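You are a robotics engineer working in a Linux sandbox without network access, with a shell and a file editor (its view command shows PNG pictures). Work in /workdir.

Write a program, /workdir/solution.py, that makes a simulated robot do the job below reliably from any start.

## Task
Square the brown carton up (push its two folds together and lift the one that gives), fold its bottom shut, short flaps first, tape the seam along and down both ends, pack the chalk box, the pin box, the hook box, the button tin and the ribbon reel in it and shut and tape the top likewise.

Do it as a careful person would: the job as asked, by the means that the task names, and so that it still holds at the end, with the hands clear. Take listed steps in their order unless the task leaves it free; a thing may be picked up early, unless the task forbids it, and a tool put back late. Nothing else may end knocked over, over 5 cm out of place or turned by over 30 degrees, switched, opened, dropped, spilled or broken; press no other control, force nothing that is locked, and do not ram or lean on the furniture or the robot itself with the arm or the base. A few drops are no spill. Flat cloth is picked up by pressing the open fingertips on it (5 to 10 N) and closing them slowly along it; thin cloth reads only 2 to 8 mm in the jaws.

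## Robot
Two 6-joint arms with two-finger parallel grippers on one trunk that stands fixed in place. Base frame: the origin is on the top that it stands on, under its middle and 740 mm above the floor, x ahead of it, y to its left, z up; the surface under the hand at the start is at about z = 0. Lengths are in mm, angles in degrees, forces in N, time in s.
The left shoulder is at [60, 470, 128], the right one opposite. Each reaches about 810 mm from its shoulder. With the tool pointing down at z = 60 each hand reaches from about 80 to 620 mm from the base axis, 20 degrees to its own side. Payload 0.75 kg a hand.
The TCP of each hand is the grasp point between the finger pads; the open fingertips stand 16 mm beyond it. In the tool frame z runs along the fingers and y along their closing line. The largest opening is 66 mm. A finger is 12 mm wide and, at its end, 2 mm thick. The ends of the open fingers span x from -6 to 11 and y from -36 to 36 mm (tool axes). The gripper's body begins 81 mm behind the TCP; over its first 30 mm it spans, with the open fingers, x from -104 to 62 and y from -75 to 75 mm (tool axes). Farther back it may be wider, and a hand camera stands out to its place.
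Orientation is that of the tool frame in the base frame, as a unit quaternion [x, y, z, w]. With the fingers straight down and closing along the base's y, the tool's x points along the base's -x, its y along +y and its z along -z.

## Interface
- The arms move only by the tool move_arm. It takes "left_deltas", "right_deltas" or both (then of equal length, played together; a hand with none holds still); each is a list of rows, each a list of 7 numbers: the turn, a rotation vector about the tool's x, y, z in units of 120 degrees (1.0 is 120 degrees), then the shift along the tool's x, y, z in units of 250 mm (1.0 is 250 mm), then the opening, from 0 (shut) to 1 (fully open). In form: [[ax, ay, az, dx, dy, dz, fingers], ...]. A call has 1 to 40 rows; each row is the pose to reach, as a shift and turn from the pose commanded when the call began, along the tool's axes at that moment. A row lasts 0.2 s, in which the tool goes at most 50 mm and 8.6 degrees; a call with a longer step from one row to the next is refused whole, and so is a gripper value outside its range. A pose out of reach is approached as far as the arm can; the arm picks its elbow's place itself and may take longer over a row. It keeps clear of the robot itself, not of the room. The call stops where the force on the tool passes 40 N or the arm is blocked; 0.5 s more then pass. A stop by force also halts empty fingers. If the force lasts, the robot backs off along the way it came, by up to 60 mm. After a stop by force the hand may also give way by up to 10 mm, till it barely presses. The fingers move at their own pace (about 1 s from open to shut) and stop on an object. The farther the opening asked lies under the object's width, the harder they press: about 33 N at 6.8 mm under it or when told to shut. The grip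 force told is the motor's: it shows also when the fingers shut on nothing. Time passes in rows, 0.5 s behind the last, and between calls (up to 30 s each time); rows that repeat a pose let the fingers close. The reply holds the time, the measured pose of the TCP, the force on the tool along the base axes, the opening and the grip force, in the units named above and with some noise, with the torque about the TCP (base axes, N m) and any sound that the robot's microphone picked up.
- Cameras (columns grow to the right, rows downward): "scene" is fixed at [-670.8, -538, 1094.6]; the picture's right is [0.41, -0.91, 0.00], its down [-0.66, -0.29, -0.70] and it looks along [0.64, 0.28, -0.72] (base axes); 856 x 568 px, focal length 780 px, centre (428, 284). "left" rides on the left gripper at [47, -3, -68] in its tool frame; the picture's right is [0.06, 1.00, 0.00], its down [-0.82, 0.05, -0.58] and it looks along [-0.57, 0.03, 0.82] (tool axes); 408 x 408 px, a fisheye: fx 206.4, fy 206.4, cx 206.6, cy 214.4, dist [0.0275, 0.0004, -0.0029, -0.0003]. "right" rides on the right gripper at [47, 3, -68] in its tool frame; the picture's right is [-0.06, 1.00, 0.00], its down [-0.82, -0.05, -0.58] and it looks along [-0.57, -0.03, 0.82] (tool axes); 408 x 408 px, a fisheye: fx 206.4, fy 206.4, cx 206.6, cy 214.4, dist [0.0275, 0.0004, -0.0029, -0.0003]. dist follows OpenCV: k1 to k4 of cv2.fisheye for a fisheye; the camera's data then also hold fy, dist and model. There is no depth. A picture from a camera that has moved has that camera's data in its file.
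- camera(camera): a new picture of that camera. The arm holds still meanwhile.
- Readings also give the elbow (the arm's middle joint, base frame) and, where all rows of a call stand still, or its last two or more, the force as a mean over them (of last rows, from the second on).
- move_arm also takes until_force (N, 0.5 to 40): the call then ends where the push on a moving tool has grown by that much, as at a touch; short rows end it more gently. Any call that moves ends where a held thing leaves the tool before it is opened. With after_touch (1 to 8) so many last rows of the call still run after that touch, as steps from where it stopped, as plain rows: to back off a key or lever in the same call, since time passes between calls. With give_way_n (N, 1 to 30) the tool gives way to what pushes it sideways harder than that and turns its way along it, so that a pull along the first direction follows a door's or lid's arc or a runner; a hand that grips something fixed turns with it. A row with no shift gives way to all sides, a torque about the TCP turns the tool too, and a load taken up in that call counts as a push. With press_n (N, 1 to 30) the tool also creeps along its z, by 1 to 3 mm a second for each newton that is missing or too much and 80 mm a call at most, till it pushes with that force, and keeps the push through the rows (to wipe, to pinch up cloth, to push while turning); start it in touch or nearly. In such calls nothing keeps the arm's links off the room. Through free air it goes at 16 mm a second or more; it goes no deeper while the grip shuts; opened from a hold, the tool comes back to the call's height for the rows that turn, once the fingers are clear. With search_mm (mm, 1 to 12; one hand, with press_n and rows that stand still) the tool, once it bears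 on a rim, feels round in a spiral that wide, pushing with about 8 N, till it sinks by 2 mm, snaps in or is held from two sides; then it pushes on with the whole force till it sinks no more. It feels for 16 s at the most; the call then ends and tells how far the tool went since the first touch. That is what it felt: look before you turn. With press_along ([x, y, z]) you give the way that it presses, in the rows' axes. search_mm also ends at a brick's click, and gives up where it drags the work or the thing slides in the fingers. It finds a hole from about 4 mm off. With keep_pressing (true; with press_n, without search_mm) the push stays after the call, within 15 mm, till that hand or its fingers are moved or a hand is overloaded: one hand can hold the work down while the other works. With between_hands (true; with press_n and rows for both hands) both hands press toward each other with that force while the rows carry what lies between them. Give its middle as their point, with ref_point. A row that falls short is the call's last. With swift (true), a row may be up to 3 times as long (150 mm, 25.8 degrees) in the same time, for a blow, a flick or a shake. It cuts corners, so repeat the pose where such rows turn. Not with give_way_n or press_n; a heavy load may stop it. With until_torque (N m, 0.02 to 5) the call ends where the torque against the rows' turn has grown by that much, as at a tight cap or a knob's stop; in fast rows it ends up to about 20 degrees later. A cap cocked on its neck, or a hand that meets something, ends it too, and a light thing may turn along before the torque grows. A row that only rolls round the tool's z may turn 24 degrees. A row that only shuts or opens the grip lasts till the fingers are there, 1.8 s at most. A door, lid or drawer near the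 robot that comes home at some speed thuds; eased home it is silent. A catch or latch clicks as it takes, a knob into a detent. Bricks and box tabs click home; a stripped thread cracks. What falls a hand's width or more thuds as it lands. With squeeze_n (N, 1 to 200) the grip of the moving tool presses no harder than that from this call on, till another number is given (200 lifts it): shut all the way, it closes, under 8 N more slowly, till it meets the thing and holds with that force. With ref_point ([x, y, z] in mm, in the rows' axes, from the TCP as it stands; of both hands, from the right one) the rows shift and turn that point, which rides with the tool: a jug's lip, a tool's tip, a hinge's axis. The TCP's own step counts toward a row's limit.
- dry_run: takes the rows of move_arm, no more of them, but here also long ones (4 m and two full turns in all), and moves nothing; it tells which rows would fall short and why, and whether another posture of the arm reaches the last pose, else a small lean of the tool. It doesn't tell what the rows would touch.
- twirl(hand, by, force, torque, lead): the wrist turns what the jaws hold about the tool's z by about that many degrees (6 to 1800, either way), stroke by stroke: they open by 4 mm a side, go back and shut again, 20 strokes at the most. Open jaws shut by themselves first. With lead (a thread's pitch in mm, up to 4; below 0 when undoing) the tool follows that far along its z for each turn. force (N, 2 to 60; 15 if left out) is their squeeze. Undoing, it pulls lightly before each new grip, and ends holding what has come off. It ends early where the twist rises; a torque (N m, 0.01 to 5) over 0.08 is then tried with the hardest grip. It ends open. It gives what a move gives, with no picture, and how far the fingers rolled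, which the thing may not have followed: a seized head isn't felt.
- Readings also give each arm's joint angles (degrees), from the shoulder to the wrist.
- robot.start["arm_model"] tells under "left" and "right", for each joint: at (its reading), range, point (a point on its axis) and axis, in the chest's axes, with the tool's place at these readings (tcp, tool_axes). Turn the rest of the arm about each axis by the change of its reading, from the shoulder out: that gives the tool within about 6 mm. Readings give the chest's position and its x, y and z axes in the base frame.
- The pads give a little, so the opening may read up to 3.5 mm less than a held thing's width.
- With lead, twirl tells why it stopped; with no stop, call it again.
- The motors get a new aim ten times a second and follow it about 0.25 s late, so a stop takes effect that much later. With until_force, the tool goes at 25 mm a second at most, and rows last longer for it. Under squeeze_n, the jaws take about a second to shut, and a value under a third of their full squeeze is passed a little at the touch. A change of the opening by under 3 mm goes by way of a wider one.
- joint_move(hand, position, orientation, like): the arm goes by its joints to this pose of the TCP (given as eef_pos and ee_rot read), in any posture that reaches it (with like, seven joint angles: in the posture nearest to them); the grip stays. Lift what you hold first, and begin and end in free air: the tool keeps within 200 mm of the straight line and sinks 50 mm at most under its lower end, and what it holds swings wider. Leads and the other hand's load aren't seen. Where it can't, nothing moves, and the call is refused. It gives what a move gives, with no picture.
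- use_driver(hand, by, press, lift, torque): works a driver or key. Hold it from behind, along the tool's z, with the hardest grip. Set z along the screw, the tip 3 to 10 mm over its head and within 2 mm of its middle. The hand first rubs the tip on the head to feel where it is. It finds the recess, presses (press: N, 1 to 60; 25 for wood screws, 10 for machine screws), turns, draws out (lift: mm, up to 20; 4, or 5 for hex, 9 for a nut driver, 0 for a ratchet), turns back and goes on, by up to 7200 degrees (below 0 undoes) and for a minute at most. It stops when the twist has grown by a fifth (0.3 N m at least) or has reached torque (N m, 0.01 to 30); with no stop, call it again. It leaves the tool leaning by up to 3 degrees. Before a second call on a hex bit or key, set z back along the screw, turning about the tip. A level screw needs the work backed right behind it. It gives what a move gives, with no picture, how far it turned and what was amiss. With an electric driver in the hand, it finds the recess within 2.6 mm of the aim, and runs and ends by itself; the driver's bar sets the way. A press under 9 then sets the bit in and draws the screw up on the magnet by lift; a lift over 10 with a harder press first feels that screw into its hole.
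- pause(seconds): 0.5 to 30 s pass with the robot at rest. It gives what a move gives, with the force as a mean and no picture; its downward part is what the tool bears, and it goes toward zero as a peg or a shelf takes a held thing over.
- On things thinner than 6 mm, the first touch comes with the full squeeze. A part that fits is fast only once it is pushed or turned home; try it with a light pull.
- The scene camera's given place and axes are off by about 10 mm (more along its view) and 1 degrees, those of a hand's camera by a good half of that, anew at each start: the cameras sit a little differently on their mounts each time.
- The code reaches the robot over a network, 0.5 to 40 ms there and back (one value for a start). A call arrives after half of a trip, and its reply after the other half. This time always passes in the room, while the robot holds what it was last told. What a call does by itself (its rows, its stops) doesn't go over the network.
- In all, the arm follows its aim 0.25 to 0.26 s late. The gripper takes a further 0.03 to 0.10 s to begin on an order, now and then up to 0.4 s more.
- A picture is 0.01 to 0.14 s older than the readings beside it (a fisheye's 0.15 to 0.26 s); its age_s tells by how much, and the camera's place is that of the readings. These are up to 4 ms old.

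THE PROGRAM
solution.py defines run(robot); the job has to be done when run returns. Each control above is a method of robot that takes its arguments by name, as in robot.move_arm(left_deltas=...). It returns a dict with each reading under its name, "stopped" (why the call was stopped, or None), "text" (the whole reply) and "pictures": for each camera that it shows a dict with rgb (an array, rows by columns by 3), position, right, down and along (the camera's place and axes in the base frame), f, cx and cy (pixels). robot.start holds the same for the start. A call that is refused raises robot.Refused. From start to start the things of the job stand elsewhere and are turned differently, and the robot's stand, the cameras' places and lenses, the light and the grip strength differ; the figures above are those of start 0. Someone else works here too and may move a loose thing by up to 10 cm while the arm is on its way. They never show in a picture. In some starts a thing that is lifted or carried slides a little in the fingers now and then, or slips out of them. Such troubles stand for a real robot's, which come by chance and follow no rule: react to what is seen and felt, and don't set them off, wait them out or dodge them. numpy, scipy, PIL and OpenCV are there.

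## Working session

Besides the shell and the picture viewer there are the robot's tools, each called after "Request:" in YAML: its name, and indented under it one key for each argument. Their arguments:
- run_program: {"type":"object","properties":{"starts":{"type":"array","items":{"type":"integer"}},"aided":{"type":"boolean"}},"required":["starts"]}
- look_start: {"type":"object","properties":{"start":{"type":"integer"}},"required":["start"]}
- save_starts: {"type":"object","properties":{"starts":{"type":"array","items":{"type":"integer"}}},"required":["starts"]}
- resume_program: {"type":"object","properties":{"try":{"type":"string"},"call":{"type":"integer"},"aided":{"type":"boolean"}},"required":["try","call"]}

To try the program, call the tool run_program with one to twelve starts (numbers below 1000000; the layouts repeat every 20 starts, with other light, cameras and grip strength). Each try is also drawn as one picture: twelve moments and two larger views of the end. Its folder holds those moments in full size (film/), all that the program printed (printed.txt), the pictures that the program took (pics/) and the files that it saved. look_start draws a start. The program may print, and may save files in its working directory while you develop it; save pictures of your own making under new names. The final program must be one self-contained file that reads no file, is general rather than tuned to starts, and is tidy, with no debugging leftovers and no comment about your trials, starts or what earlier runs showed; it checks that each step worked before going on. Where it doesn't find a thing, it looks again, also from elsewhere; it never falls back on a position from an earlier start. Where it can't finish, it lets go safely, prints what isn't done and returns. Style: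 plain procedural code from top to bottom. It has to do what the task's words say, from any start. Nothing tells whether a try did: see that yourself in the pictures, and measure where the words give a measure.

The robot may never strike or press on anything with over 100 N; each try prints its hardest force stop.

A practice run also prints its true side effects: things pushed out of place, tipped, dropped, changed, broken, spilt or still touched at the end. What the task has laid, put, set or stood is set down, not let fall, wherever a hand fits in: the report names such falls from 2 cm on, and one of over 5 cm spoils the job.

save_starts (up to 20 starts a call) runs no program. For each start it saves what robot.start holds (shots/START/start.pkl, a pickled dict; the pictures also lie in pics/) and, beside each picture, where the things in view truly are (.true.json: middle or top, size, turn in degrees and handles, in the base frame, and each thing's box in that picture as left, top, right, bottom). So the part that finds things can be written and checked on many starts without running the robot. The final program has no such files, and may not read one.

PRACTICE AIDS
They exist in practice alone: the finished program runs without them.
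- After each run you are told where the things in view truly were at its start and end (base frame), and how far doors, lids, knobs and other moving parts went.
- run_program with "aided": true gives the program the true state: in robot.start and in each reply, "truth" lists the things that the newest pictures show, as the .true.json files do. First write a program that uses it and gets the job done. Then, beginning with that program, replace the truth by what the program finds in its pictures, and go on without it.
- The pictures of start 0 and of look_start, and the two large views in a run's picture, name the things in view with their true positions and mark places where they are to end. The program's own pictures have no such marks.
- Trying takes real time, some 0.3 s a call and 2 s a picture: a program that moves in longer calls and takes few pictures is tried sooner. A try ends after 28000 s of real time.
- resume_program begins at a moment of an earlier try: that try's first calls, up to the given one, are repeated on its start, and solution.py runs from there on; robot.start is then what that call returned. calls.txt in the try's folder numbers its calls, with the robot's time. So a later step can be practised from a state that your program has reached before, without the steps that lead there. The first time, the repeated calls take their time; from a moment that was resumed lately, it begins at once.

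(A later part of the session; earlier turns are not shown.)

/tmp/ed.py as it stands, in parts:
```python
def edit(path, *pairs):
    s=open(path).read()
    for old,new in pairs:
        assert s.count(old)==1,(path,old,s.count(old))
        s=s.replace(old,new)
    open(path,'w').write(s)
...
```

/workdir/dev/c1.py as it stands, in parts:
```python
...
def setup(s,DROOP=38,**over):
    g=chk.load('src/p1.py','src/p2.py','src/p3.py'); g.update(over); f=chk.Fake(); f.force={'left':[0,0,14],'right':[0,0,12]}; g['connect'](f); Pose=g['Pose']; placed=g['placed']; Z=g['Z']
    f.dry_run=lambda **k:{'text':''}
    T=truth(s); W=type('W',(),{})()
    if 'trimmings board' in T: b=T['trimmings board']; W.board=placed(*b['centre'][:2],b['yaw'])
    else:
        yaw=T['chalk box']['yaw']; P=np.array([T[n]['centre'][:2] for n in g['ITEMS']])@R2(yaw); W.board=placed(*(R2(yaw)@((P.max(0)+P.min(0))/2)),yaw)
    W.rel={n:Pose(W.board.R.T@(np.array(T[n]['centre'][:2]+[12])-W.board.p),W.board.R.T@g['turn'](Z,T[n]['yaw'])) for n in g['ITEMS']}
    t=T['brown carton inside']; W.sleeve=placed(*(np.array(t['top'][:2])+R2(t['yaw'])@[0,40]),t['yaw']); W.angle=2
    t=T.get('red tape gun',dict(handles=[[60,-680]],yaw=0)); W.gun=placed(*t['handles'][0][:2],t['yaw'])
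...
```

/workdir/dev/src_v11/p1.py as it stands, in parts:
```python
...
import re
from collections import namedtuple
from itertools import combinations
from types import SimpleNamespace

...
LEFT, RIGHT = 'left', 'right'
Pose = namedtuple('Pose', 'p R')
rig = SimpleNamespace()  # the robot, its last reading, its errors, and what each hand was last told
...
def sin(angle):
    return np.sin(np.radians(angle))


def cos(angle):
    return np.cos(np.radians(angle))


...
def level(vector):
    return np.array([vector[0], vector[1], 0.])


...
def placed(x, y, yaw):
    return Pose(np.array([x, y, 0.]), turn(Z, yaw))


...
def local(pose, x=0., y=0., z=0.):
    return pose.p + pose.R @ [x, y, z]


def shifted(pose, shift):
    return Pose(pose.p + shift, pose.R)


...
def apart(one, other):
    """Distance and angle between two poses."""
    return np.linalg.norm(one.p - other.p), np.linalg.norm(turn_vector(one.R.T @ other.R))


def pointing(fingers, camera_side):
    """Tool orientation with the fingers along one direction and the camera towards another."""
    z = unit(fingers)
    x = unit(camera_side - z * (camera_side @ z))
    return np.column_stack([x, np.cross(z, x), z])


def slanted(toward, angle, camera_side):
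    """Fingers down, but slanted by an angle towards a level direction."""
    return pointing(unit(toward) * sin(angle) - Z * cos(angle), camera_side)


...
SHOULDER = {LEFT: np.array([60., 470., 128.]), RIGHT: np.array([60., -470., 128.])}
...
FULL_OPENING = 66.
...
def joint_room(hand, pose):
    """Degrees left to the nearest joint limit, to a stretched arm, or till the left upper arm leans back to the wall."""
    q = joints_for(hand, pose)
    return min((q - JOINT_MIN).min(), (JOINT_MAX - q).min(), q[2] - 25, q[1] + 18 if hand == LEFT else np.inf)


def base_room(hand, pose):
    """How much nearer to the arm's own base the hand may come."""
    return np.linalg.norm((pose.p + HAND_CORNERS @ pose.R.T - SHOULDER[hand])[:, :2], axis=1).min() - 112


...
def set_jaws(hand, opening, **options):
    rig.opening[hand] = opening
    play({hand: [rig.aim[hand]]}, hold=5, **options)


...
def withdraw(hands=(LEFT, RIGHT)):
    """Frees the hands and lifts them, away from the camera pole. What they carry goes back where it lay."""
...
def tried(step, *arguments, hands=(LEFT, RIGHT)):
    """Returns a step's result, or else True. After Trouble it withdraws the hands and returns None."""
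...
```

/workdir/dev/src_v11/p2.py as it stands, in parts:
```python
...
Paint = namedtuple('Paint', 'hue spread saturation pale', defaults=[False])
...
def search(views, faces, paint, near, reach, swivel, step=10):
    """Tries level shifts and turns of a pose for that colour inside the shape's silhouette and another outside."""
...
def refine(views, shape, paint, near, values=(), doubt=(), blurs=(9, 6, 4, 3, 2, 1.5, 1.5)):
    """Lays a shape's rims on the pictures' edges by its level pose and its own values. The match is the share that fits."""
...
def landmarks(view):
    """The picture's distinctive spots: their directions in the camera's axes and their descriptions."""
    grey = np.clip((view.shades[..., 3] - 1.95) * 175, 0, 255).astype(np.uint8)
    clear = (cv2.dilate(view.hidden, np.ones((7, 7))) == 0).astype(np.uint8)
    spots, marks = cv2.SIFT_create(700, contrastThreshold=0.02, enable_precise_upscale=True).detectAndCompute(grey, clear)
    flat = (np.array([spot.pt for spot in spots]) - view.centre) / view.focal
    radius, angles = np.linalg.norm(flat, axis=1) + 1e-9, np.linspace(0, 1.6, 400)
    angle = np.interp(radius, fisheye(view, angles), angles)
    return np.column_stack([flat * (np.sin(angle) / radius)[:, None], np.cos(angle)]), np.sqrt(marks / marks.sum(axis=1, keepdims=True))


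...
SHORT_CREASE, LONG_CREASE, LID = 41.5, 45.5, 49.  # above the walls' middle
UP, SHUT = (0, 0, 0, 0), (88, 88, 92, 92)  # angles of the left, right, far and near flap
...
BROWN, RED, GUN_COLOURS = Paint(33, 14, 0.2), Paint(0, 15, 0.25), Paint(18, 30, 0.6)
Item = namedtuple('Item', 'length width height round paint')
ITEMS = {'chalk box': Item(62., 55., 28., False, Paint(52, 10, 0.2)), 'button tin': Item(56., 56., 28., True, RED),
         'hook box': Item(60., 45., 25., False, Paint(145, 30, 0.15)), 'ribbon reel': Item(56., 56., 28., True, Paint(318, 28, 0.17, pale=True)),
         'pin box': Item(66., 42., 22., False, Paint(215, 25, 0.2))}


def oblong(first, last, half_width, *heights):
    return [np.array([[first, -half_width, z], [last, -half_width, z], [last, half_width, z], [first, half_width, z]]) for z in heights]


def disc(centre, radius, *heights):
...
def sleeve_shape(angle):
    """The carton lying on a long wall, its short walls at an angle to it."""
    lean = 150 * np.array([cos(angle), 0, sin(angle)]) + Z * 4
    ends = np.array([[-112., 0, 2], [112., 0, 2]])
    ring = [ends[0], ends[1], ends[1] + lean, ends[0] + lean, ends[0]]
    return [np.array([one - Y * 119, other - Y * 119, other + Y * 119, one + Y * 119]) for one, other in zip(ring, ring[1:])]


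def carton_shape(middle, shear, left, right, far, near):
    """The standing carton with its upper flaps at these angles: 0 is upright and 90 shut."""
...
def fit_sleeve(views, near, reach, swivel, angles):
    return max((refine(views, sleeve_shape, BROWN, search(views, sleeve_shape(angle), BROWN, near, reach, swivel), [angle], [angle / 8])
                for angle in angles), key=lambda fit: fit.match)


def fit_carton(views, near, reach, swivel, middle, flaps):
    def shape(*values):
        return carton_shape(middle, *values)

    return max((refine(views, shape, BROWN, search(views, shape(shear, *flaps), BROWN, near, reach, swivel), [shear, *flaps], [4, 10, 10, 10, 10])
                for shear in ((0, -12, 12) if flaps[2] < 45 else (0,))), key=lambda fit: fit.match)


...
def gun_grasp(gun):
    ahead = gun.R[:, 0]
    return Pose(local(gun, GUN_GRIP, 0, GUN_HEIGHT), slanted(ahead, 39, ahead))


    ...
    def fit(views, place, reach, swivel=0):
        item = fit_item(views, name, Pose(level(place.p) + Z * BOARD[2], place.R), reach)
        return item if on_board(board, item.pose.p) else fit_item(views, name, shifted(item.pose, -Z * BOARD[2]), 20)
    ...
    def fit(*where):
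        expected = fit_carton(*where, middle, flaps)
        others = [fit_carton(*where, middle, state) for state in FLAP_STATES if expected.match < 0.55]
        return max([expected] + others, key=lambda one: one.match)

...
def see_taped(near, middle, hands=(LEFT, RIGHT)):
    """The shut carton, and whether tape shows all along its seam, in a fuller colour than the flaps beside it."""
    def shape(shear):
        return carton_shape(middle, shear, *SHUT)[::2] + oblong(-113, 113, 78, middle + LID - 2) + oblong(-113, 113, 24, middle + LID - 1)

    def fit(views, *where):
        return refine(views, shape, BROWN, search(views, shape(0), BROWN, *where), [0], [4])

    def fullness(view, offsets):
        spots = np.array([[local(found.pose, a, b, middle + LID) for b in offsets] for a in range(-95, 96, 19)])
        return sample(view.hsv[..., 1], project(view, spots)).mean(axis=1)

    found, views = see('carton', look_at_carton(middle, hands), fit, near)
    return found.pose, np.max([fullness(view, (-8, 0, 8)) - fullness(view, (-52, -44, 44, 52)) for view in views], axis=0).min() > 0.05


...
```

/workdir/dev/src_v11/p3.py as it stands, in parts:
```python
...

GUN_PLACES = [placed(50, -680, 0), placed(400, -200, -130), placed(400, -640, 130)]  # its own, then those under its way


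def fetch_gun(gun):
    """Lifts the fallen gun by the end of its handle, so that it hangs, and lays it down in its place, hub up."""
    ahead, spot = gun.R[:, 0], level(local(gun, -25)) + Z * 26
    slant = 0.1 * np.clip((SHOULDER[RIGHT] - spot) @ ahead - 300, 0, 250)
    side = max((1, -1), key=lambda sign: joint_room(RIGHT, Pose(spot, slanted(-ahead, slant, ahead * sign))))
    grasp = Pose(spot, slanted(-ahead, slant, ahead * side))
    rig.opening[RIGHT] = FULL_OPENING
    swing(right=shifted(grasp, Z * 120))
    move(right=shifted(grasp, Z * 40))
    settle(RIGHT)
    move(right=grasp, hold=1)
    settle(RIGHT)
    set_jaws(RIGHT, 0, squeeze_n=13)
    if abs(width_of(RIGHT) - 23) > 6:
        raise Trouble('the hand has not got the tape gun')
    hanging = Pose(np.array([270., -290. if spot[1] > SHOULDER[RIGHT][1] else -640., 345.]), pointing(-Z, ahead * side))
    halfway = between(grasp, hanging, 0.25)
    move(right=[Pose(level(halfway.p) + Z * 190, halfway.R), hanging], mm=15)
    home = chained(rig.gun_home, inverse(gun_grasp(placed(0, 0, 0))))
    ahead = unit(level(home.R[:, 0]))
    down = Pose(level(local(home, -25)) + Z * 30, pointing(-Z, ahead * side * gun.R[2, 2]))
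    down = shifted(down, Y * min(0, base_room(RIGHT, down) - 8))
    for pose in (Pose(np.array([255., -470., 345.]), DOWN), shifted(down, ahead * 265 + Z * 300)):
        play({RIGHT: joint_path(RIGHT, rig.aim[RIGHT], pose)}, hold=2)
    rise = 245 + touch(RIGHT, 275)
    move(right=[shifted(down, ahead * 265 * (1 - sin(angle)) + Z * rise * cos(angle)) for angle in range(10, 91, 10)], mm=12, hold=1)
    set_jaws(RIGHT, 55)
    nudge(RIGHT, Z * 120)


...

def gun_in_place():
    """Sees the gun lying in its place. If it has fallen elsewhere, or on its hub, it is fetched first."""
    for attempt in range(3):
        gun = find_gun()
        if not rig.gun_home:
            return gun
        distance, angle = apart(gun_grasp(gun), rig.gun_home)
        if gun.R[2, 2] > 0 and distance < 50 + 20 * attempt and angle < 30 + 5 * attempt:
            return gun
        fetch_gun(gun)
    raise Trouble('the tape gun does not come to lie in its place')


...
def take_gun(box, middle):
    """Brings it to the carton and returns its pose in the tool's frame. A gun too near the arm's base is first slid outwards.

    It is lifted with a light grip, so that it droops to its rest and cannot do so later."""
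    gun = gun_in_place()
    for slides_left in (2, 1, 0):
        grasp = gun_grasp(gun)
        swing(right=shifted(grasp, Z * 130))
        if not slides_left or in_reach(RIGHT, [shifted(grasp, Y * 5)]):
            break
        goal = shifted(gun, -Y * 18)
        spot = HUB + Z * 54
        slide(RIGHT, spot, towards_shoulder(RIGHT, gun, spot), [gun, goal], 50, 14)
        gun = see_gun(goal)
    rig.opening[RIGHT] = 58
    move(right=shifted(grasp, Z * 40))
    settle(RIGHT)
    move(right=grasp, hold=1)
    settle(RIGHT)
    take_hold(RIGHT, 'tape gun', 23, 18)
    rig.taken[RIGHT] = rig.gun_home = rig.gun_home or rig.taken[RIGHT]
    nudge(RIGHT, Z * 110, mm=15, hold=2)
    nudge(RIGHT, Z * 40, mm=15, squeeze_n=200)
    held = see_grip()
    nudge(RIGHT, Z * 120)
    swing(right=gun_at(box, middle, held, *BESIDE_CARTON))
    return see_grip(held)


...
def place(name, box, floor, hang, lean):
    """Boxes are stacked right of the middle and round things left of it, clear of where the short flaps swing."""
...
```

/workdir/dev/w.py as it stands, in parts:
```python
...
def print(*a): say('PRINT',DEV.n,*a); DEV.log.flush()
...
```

View /workdir/dev/tmp_ends.png

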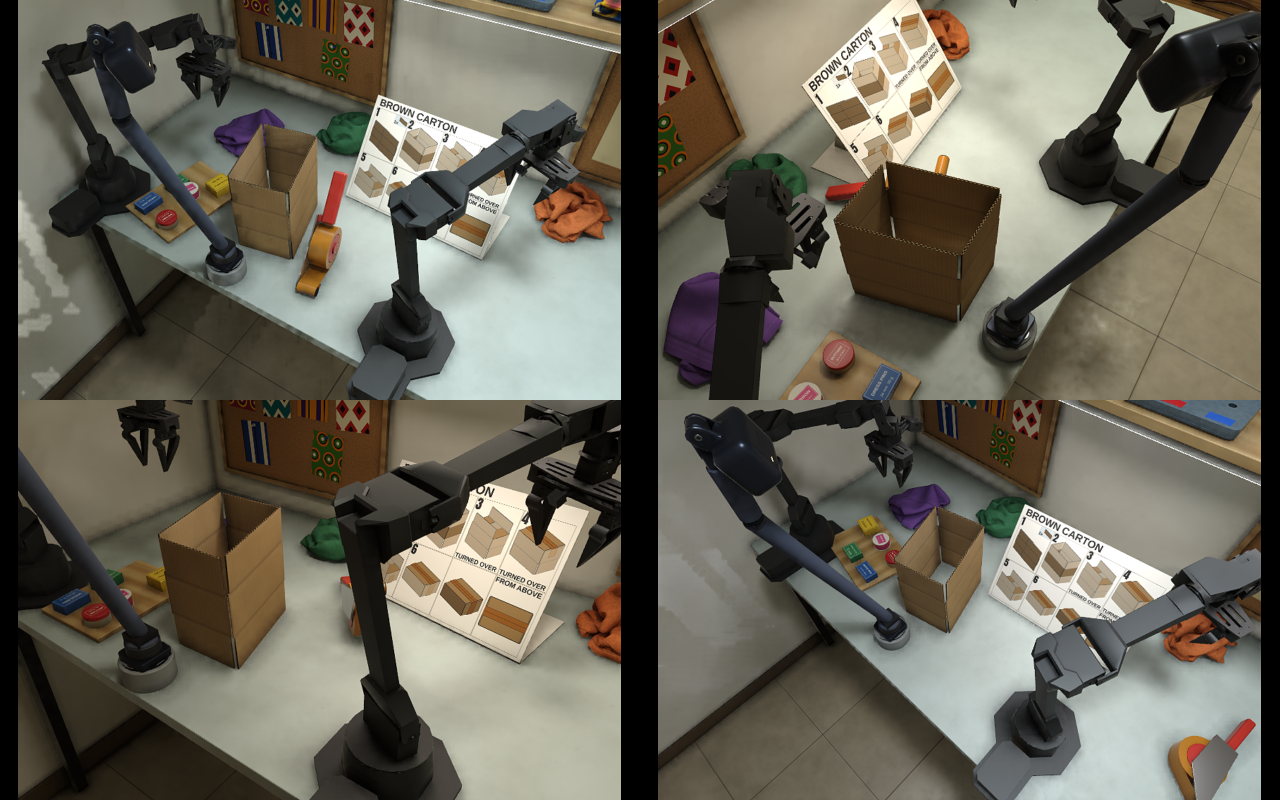

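```bash
cd /workdir; export OMP_NUM_THREADS=1; python3 - <<'E'
import sys; sys.path.insert(0,'dev')
from ed import edit
edit('src/p3.py',
("""GUN_PLACES = [placed(50, -680, 0), placed(400, -200, -130), placed(400, -640, 130)]  # its own, then those under its way
""","""# where to look for the gun: beside the right arm's base, then under the way along which it is carried
GUN_PLACES = [placed(50, -680, 0), placed(400, -200, -130), placed(400, -640, 130), placed(370, -830, 170)]
"""),
("""    slant = 0.1 * np.clip((SHOULDER[RIGHT] - spot) @ ahead - 300, 0, 250)
    side = max((1, -1), key=lambda sign: joint_room(RIGHT, Pose(spot, slanted(-ahead, slant, ahead * sign))))
    grasp = Pose(spot, slanted(-ahead, slant, ahead * side))
    rig.opening[RIGHT] = FULL_OPENING
""","""    aloft = np.array([270., -290. if spot[1] > SHOULDER[RIGHT][1] else -640., 345.])

    def poses(slant, side):
        return Pose(spot, slanted(-ahead, slant, ahead * side)), Pose(aloft, pointing(-Z, ahead * side))

    def worth(choice):
        low, high = poses(*choice)
        room = [joint_room(RIGHT, pose) for pose in (low, shifted(low, Z * 120), high)]
        return min(20, *room, base_room(RIGHT, low)) - abs(choice[0]) / 10

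    slant, side = max(((slant, side) for slant in range(-40, 41, 10) for side in (1, -1)), key=worth)
    grasp, hanging = poses(slant, side)
    rig.opening[RIGHT] = FULL_OPENING
"""),
("""    set_jaws(RIGHT, 0, squeeze_n=13)
""","""    set_jaws(RIGHT, 0, squeeze_n=20)
"""),
("""    hanging = Pose(np.array([270., -290. if spot[1] > SHOULDER[RIGHT][1] else -640., 345.]), pointing(-Z, ahead * side))
""",""),
("""def gun_in_place():
    \"\"\"Sees the gun lying in its place. If it has fallen elsewhere, or on its hub, it is fetched first.\"\"\"
""","""def gun_in_place(leeway=0):
    \"\"\"Sees the gun lying in its place, or by a leeway farther out. If it has fallen elsewhere, or on its hub, it is fetched.\"\"\"
"""),
("""        distance, angle = apart(gun_grasp(gun), rig.gun_home)
        if gun.R[2, 2] > 0 and distance < 50 + 20 * attempt and angle < 30 + 5 * attempt:
""","""        distance, angle = apart(gun_grasp(gun), rig.gun_home)
        farther_out = base_room(RIGHT, gun_grasp(gun)) > base_room(RIGHT, rig.gun_home)
        if gun.R[2, 2] > 0 and distance < 50 + 20 * attempt + leeway * farther_out and angle < 30 + 5 * attempt:
"""),
("""    gun = gun_in_place()
    for slides_left""","""    gun = gun_in_place(leeway=90)
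    for slides_left"""),
)
E
cat src/p1.py src/p2.py src/p3.py > /tmp/all.py; awk 'length>135{print FILENAME": "FNR": "length}' src/p*.py; python3 -m pyflakes /tmp/all.py 2>&1 | head; python3 - <<'E'
import ast,re
s=open('/tmp/all.py').read(); t=ast.parse(s)
names=[n.name for n in t.body if isinstance(n,(ast.FunctionDef,ast.ClassDef))]
for n in t.body:
    if isinstance(n,ast.Assign):
        for g in n.targets:
            names+=[x.id for x in ast.walk(g) if isinstance(x,ast.Name)]
print([n for n in names if len(re.findall(r'\b'+n+r'\b',s))<2])
E
tail -c 200 src/p1.py | cat -A | tail -4; tail -c 100 src/p2.py | cat -A | tail -3;  tail -c 100 src/p3.py | cat -A | tail -3; sed -n 1,200p dev/c1.py | wc -l; timeout 500 python3 dev/c1.py 7 53 | tail -8
```

```text
src/p2.py: 205: 136
src/p2.py: 274: 145
src/p2.py: 279: 136
src/p2.py: 343: 136
src/p2.py: 351: 146
src/p2.py: 516: 138
python3.13: No module named pyflakes
['run']
    """Gives a step that begins with a look three tries."""$
    return tried(step, *arguments, hands=hands) or tried(step, *arguments, hands=hands) or step(*arguments)$
$
$
ple(painted(view, ITEMS[name].paint._replace(pale=False)), project(view, grid)) > 0.7).sum() > 12$
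$
$
     print(f'Stopped: {trouble}. Not done: {", ".join(undone)}.')$
        tried(withdraw, hands=[])$
54
bring_to_work^ 
fold_long_flaps^ leaf 10 r#459[243, -220, 89]
hold_long_flaps^ pole 10 l#475[123, -38, 95]
see_gun^ 
take_gun^ q6 9 r#487[51, -656, 299]
tape_seam^ pole 9 l#490[123, -38, 90]; hh 17 l#508[115, -9, 125]
slide_carton^ hh 18 l#550[181, 52, 70]
574 1142.0 4
```

```bash
cd /workdir; export OMP_NUM_THREADS=1; python3 - <<'E'
import sys; sys.path.insert(0,'dev')
from ed import edit
edit('src/p1.py',
("from collections import namedtuple\n","from collections import namedtuple\nfrom contextlib import suppress\n"),
("    return tried(step, *arguments, hands=hands) or tried(step, *arguments, hands=hands) or step(*arguments)\n\n","    return tried(step, *arguments, hands=hands) or tried(step, *arguments, hands=hands) or step(*arguments)\n\n"))
edit('src/p3.py',
("        tried(withdraw, hands=[])\n","        with suppress(Trouble, robot.Refused):\n            withdraw()\n"))
edit('src/p2.py',
("""    return np.column_stack([flat * (np.sin(angle) / radius)[:, None], np.cos(angle)]), np.sqrt(marks / marks.sum(axis=1, keepdims=True))
""","""    rays = np.column_stack([flat * (np.sin(angle) / radius)[:, None], np.cos(angle)])
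    return rays, np.sqrt(marks / marks.sum(axis=1, keepdims=True))
"""),
("""ITEMS = {'chalk box': Item(62., 55., 28., False, Paint(52, 10, 0.2)), 'button tin': Item(56., 56., 28., True, RED),
         'hook box': Item(60., 45., 25., False, Paint(145, 30, 0.15)), 'ribbon reel': Item(56., 56., 28., True, Paint(318, 28, 0.17, pale=True)),
""","""ITEMS = {'chalk box': Item(62., 55., 28., False, Paint(52, 10, 0.2)),
         'button tin': Item(56., 56., 28., True, RED),
         'hook box': Item(60., 45., 25., False, Paint(145, 30, 0.15)),
         'ribbon reel': Item(56., 56., 28., True, Paint(318, 28, 0.17, pale=True)),
"""),
("""    return [np.array([[first, -half_width, z], [last, -half_width, z], [last, half_width, z], [first, half_width, z]]) for z in heights]
""","""    return [np.array([[first, -half_width, z], [last, -half_width, z], [last, half_width, z], [first, half_width, z]])
            for z in heights]
"""),
("""    return max((refine(views, sleeve_shape, BROWN, search(views, sleeve_shape(angle), BROWN, near, reach, swivel), [angle], [angle / 8])
                for angle in angles), key=lambda fit: fit.match)
""","""    starts = {angle: search(views, sleeve_shape(angle), BROWN, near, reach, swivel) for angle in angles}
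    return max((refine(views, sleeve_shape, BROWN, pose, [angle], [angle / 8]) for angle, pose in starts.items()),
               key=lambda fit: fit.match)
"""),
("""    return max((refine(views, shape, BROWN, search(views, shape(shear, *flaps), BROWN, near, reach, swivel), [shear, *flaps], [4, 10, 10, 10, 10])
                for shear in ((0, -12, 12) if flaps[2] < 45 else (0,))), key=lambda fit: fit.match)
""","""    shears = (0, -12, 12) if flaps[2] < 45 else (0,)
    starts = {shear: search(views, shape(shear, *flaps), BROWN, near, reach, swivel) for shear in shears}
    return max((refine(views, shape, BROWN, pose, [shear, *flaps], [4, 10, 10, 10, 10]) for shear, pose in starts.items()),
               key=lambda fit: fit.match)
"""),
("""        return carton_shape(middle, shear, *SHUT)[::2] + oblong(-113, 113, 78, middle + LID - 2) + oblong(-113, 113, 24, middle + LID - 1)
""","""        walls = carton_shape(middle, shear, *SHUT)[::2]
        return walls + oblong(-113, 113, 78, middle + LID - 2) + oblong(-113, 113, 24, middle + LID - 1)
"""),
("""    return found.pose, np.max([fullness(view, (-8, 0, 8)) - fullness(view, (-52, -44, 44, 52)) for view in views], axis=0).min() > 0.05
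""","""    contrast = np.max([fullness(view, (-8, 0, 8)) - fullness(view, (-52, -44, 44, 52)) for view in views], axis=0)
    return found.pose, contrast.min() > 0.05
"""),
)
for p in ('src/p1.py','src/p2.py'):
    s=open(p).read().rstrip('\n')+'\n\n\n'; open(p,'w').write(s)
E
cat src/p1.py src/p2.py src/p3.py > solution.py; python3 -m py_compile solution.py; awk 'length>132{print FNR": "length}' solution.py; grep -nE "open\(|DEV|truth|pickle" solution.py; wc -l solution.py; grep -n -B3 '^# -----' solution.py | head -40; timeout 400 python3 dev/c1.py 7 | tail -1
python3 - <<'E'
# offline check of fetch_gun's choice of grasp for a range of fallen poses
exec(open('/workdir/solution.py').read())
import itertools
for x,y,yaw in [(165,-589,-94),(82,-684,-36),(205,-362,-9),(361,-623,118),(370,-835,170),(378,-686,140),(400,-200,-130),(35,-775,-1),(461,-420,-120)]:
    gun=placed(x,y,yaw); ahead, spot = gun.R[:, 0], level(local(gun, -25)) + Z * 26
    aloft = np.array([270., -290. if spot[1] > SHOULDER[RIGHT][1] else -640., 345.])
    def poses(slant, side): return Pose(spot, slanted(-ahead, slant, ahead * side)), Pose(aloft, pointing(-Z, ahead * side))
    def worth(choice):
        low, high = poses(*choice); room = [joint_room(RIGHT, pose) for pose in (low, shifted(low, Z * 120), high)]
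        return min(20, *room, base_room(RIGHT, low)) - abs(choice[0]) / 10
    c=max(((slant, side) for slant in range(-40, 41, 10) for side in (1, -1)), key=worth); print(x,y,yaw,c,round(worth(c),1))
E
cp -r src dev/src_v12
```

```text
785: 133
1233: 134
1510: 133
1718: 133
1733: 134
1923 solution.py
23-    """A step did not work."""
24-
25-
26:# ---------------------------------------------------------------- geometry
--
124-
125-DOWN = pointing(-Z, -X)
126-
127:# ---------------------------------------------------------------- the arms
--
415-    return tried(step, *arguments, hands=hands) or tried(step, *arguments, hands=hands) or step(*arguments)
416-
417-
418:# ---------------------------------------------------------------- finding a shape in pictures
--
596-    return grid[20:-20, 20:-20][np.unravel_index(score.argmax(), score.shape)]
597-
598-
599:# ---------------------------------------------------------------- measuring the arms' errors
--
674-    raise Trouble('the pictures do not tell where the hands truly are')
675-
676-
677:# ---------------------------------------------------------------- the things
--
833-    return best._replace(pose=chained(inverse(grasp), best.pose, drooped(*best.values)))
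834-
835-
836:# ---------------------------------------------------------------- looking
--
978-    return (sample(painted(view, ITEMS[name].paint._replace(pale=False)), project(view, grid)) > 0.7).sum() > 12
979-
980-
981:# ---------------------------------------------------------------- sliding things about
--
1117-    slide_board(*see_goods(board, []), lambda place, items: -apart(place, home)[0], -15, [home.p[:2]])
1118-
1119-
1120:# ---------------------------------------------------------------- squaring up
--
574 1145.6 4
165 -589 -94 (40, -1) 6.2
82 -684 -36 (0, -1) 14.3
205 -362 -9 (30, -1) 11.3
361 -623 118 (0, 1) 14.3
370 -835 170 (0, 1) 14.3
378 -686 140 (0, 1) 14.3
400 -200 -130 (0, 1) 14.3
35 -775 -1 (0, 1) 14.3
461 -420 -120 (0, 1) 14.3
```

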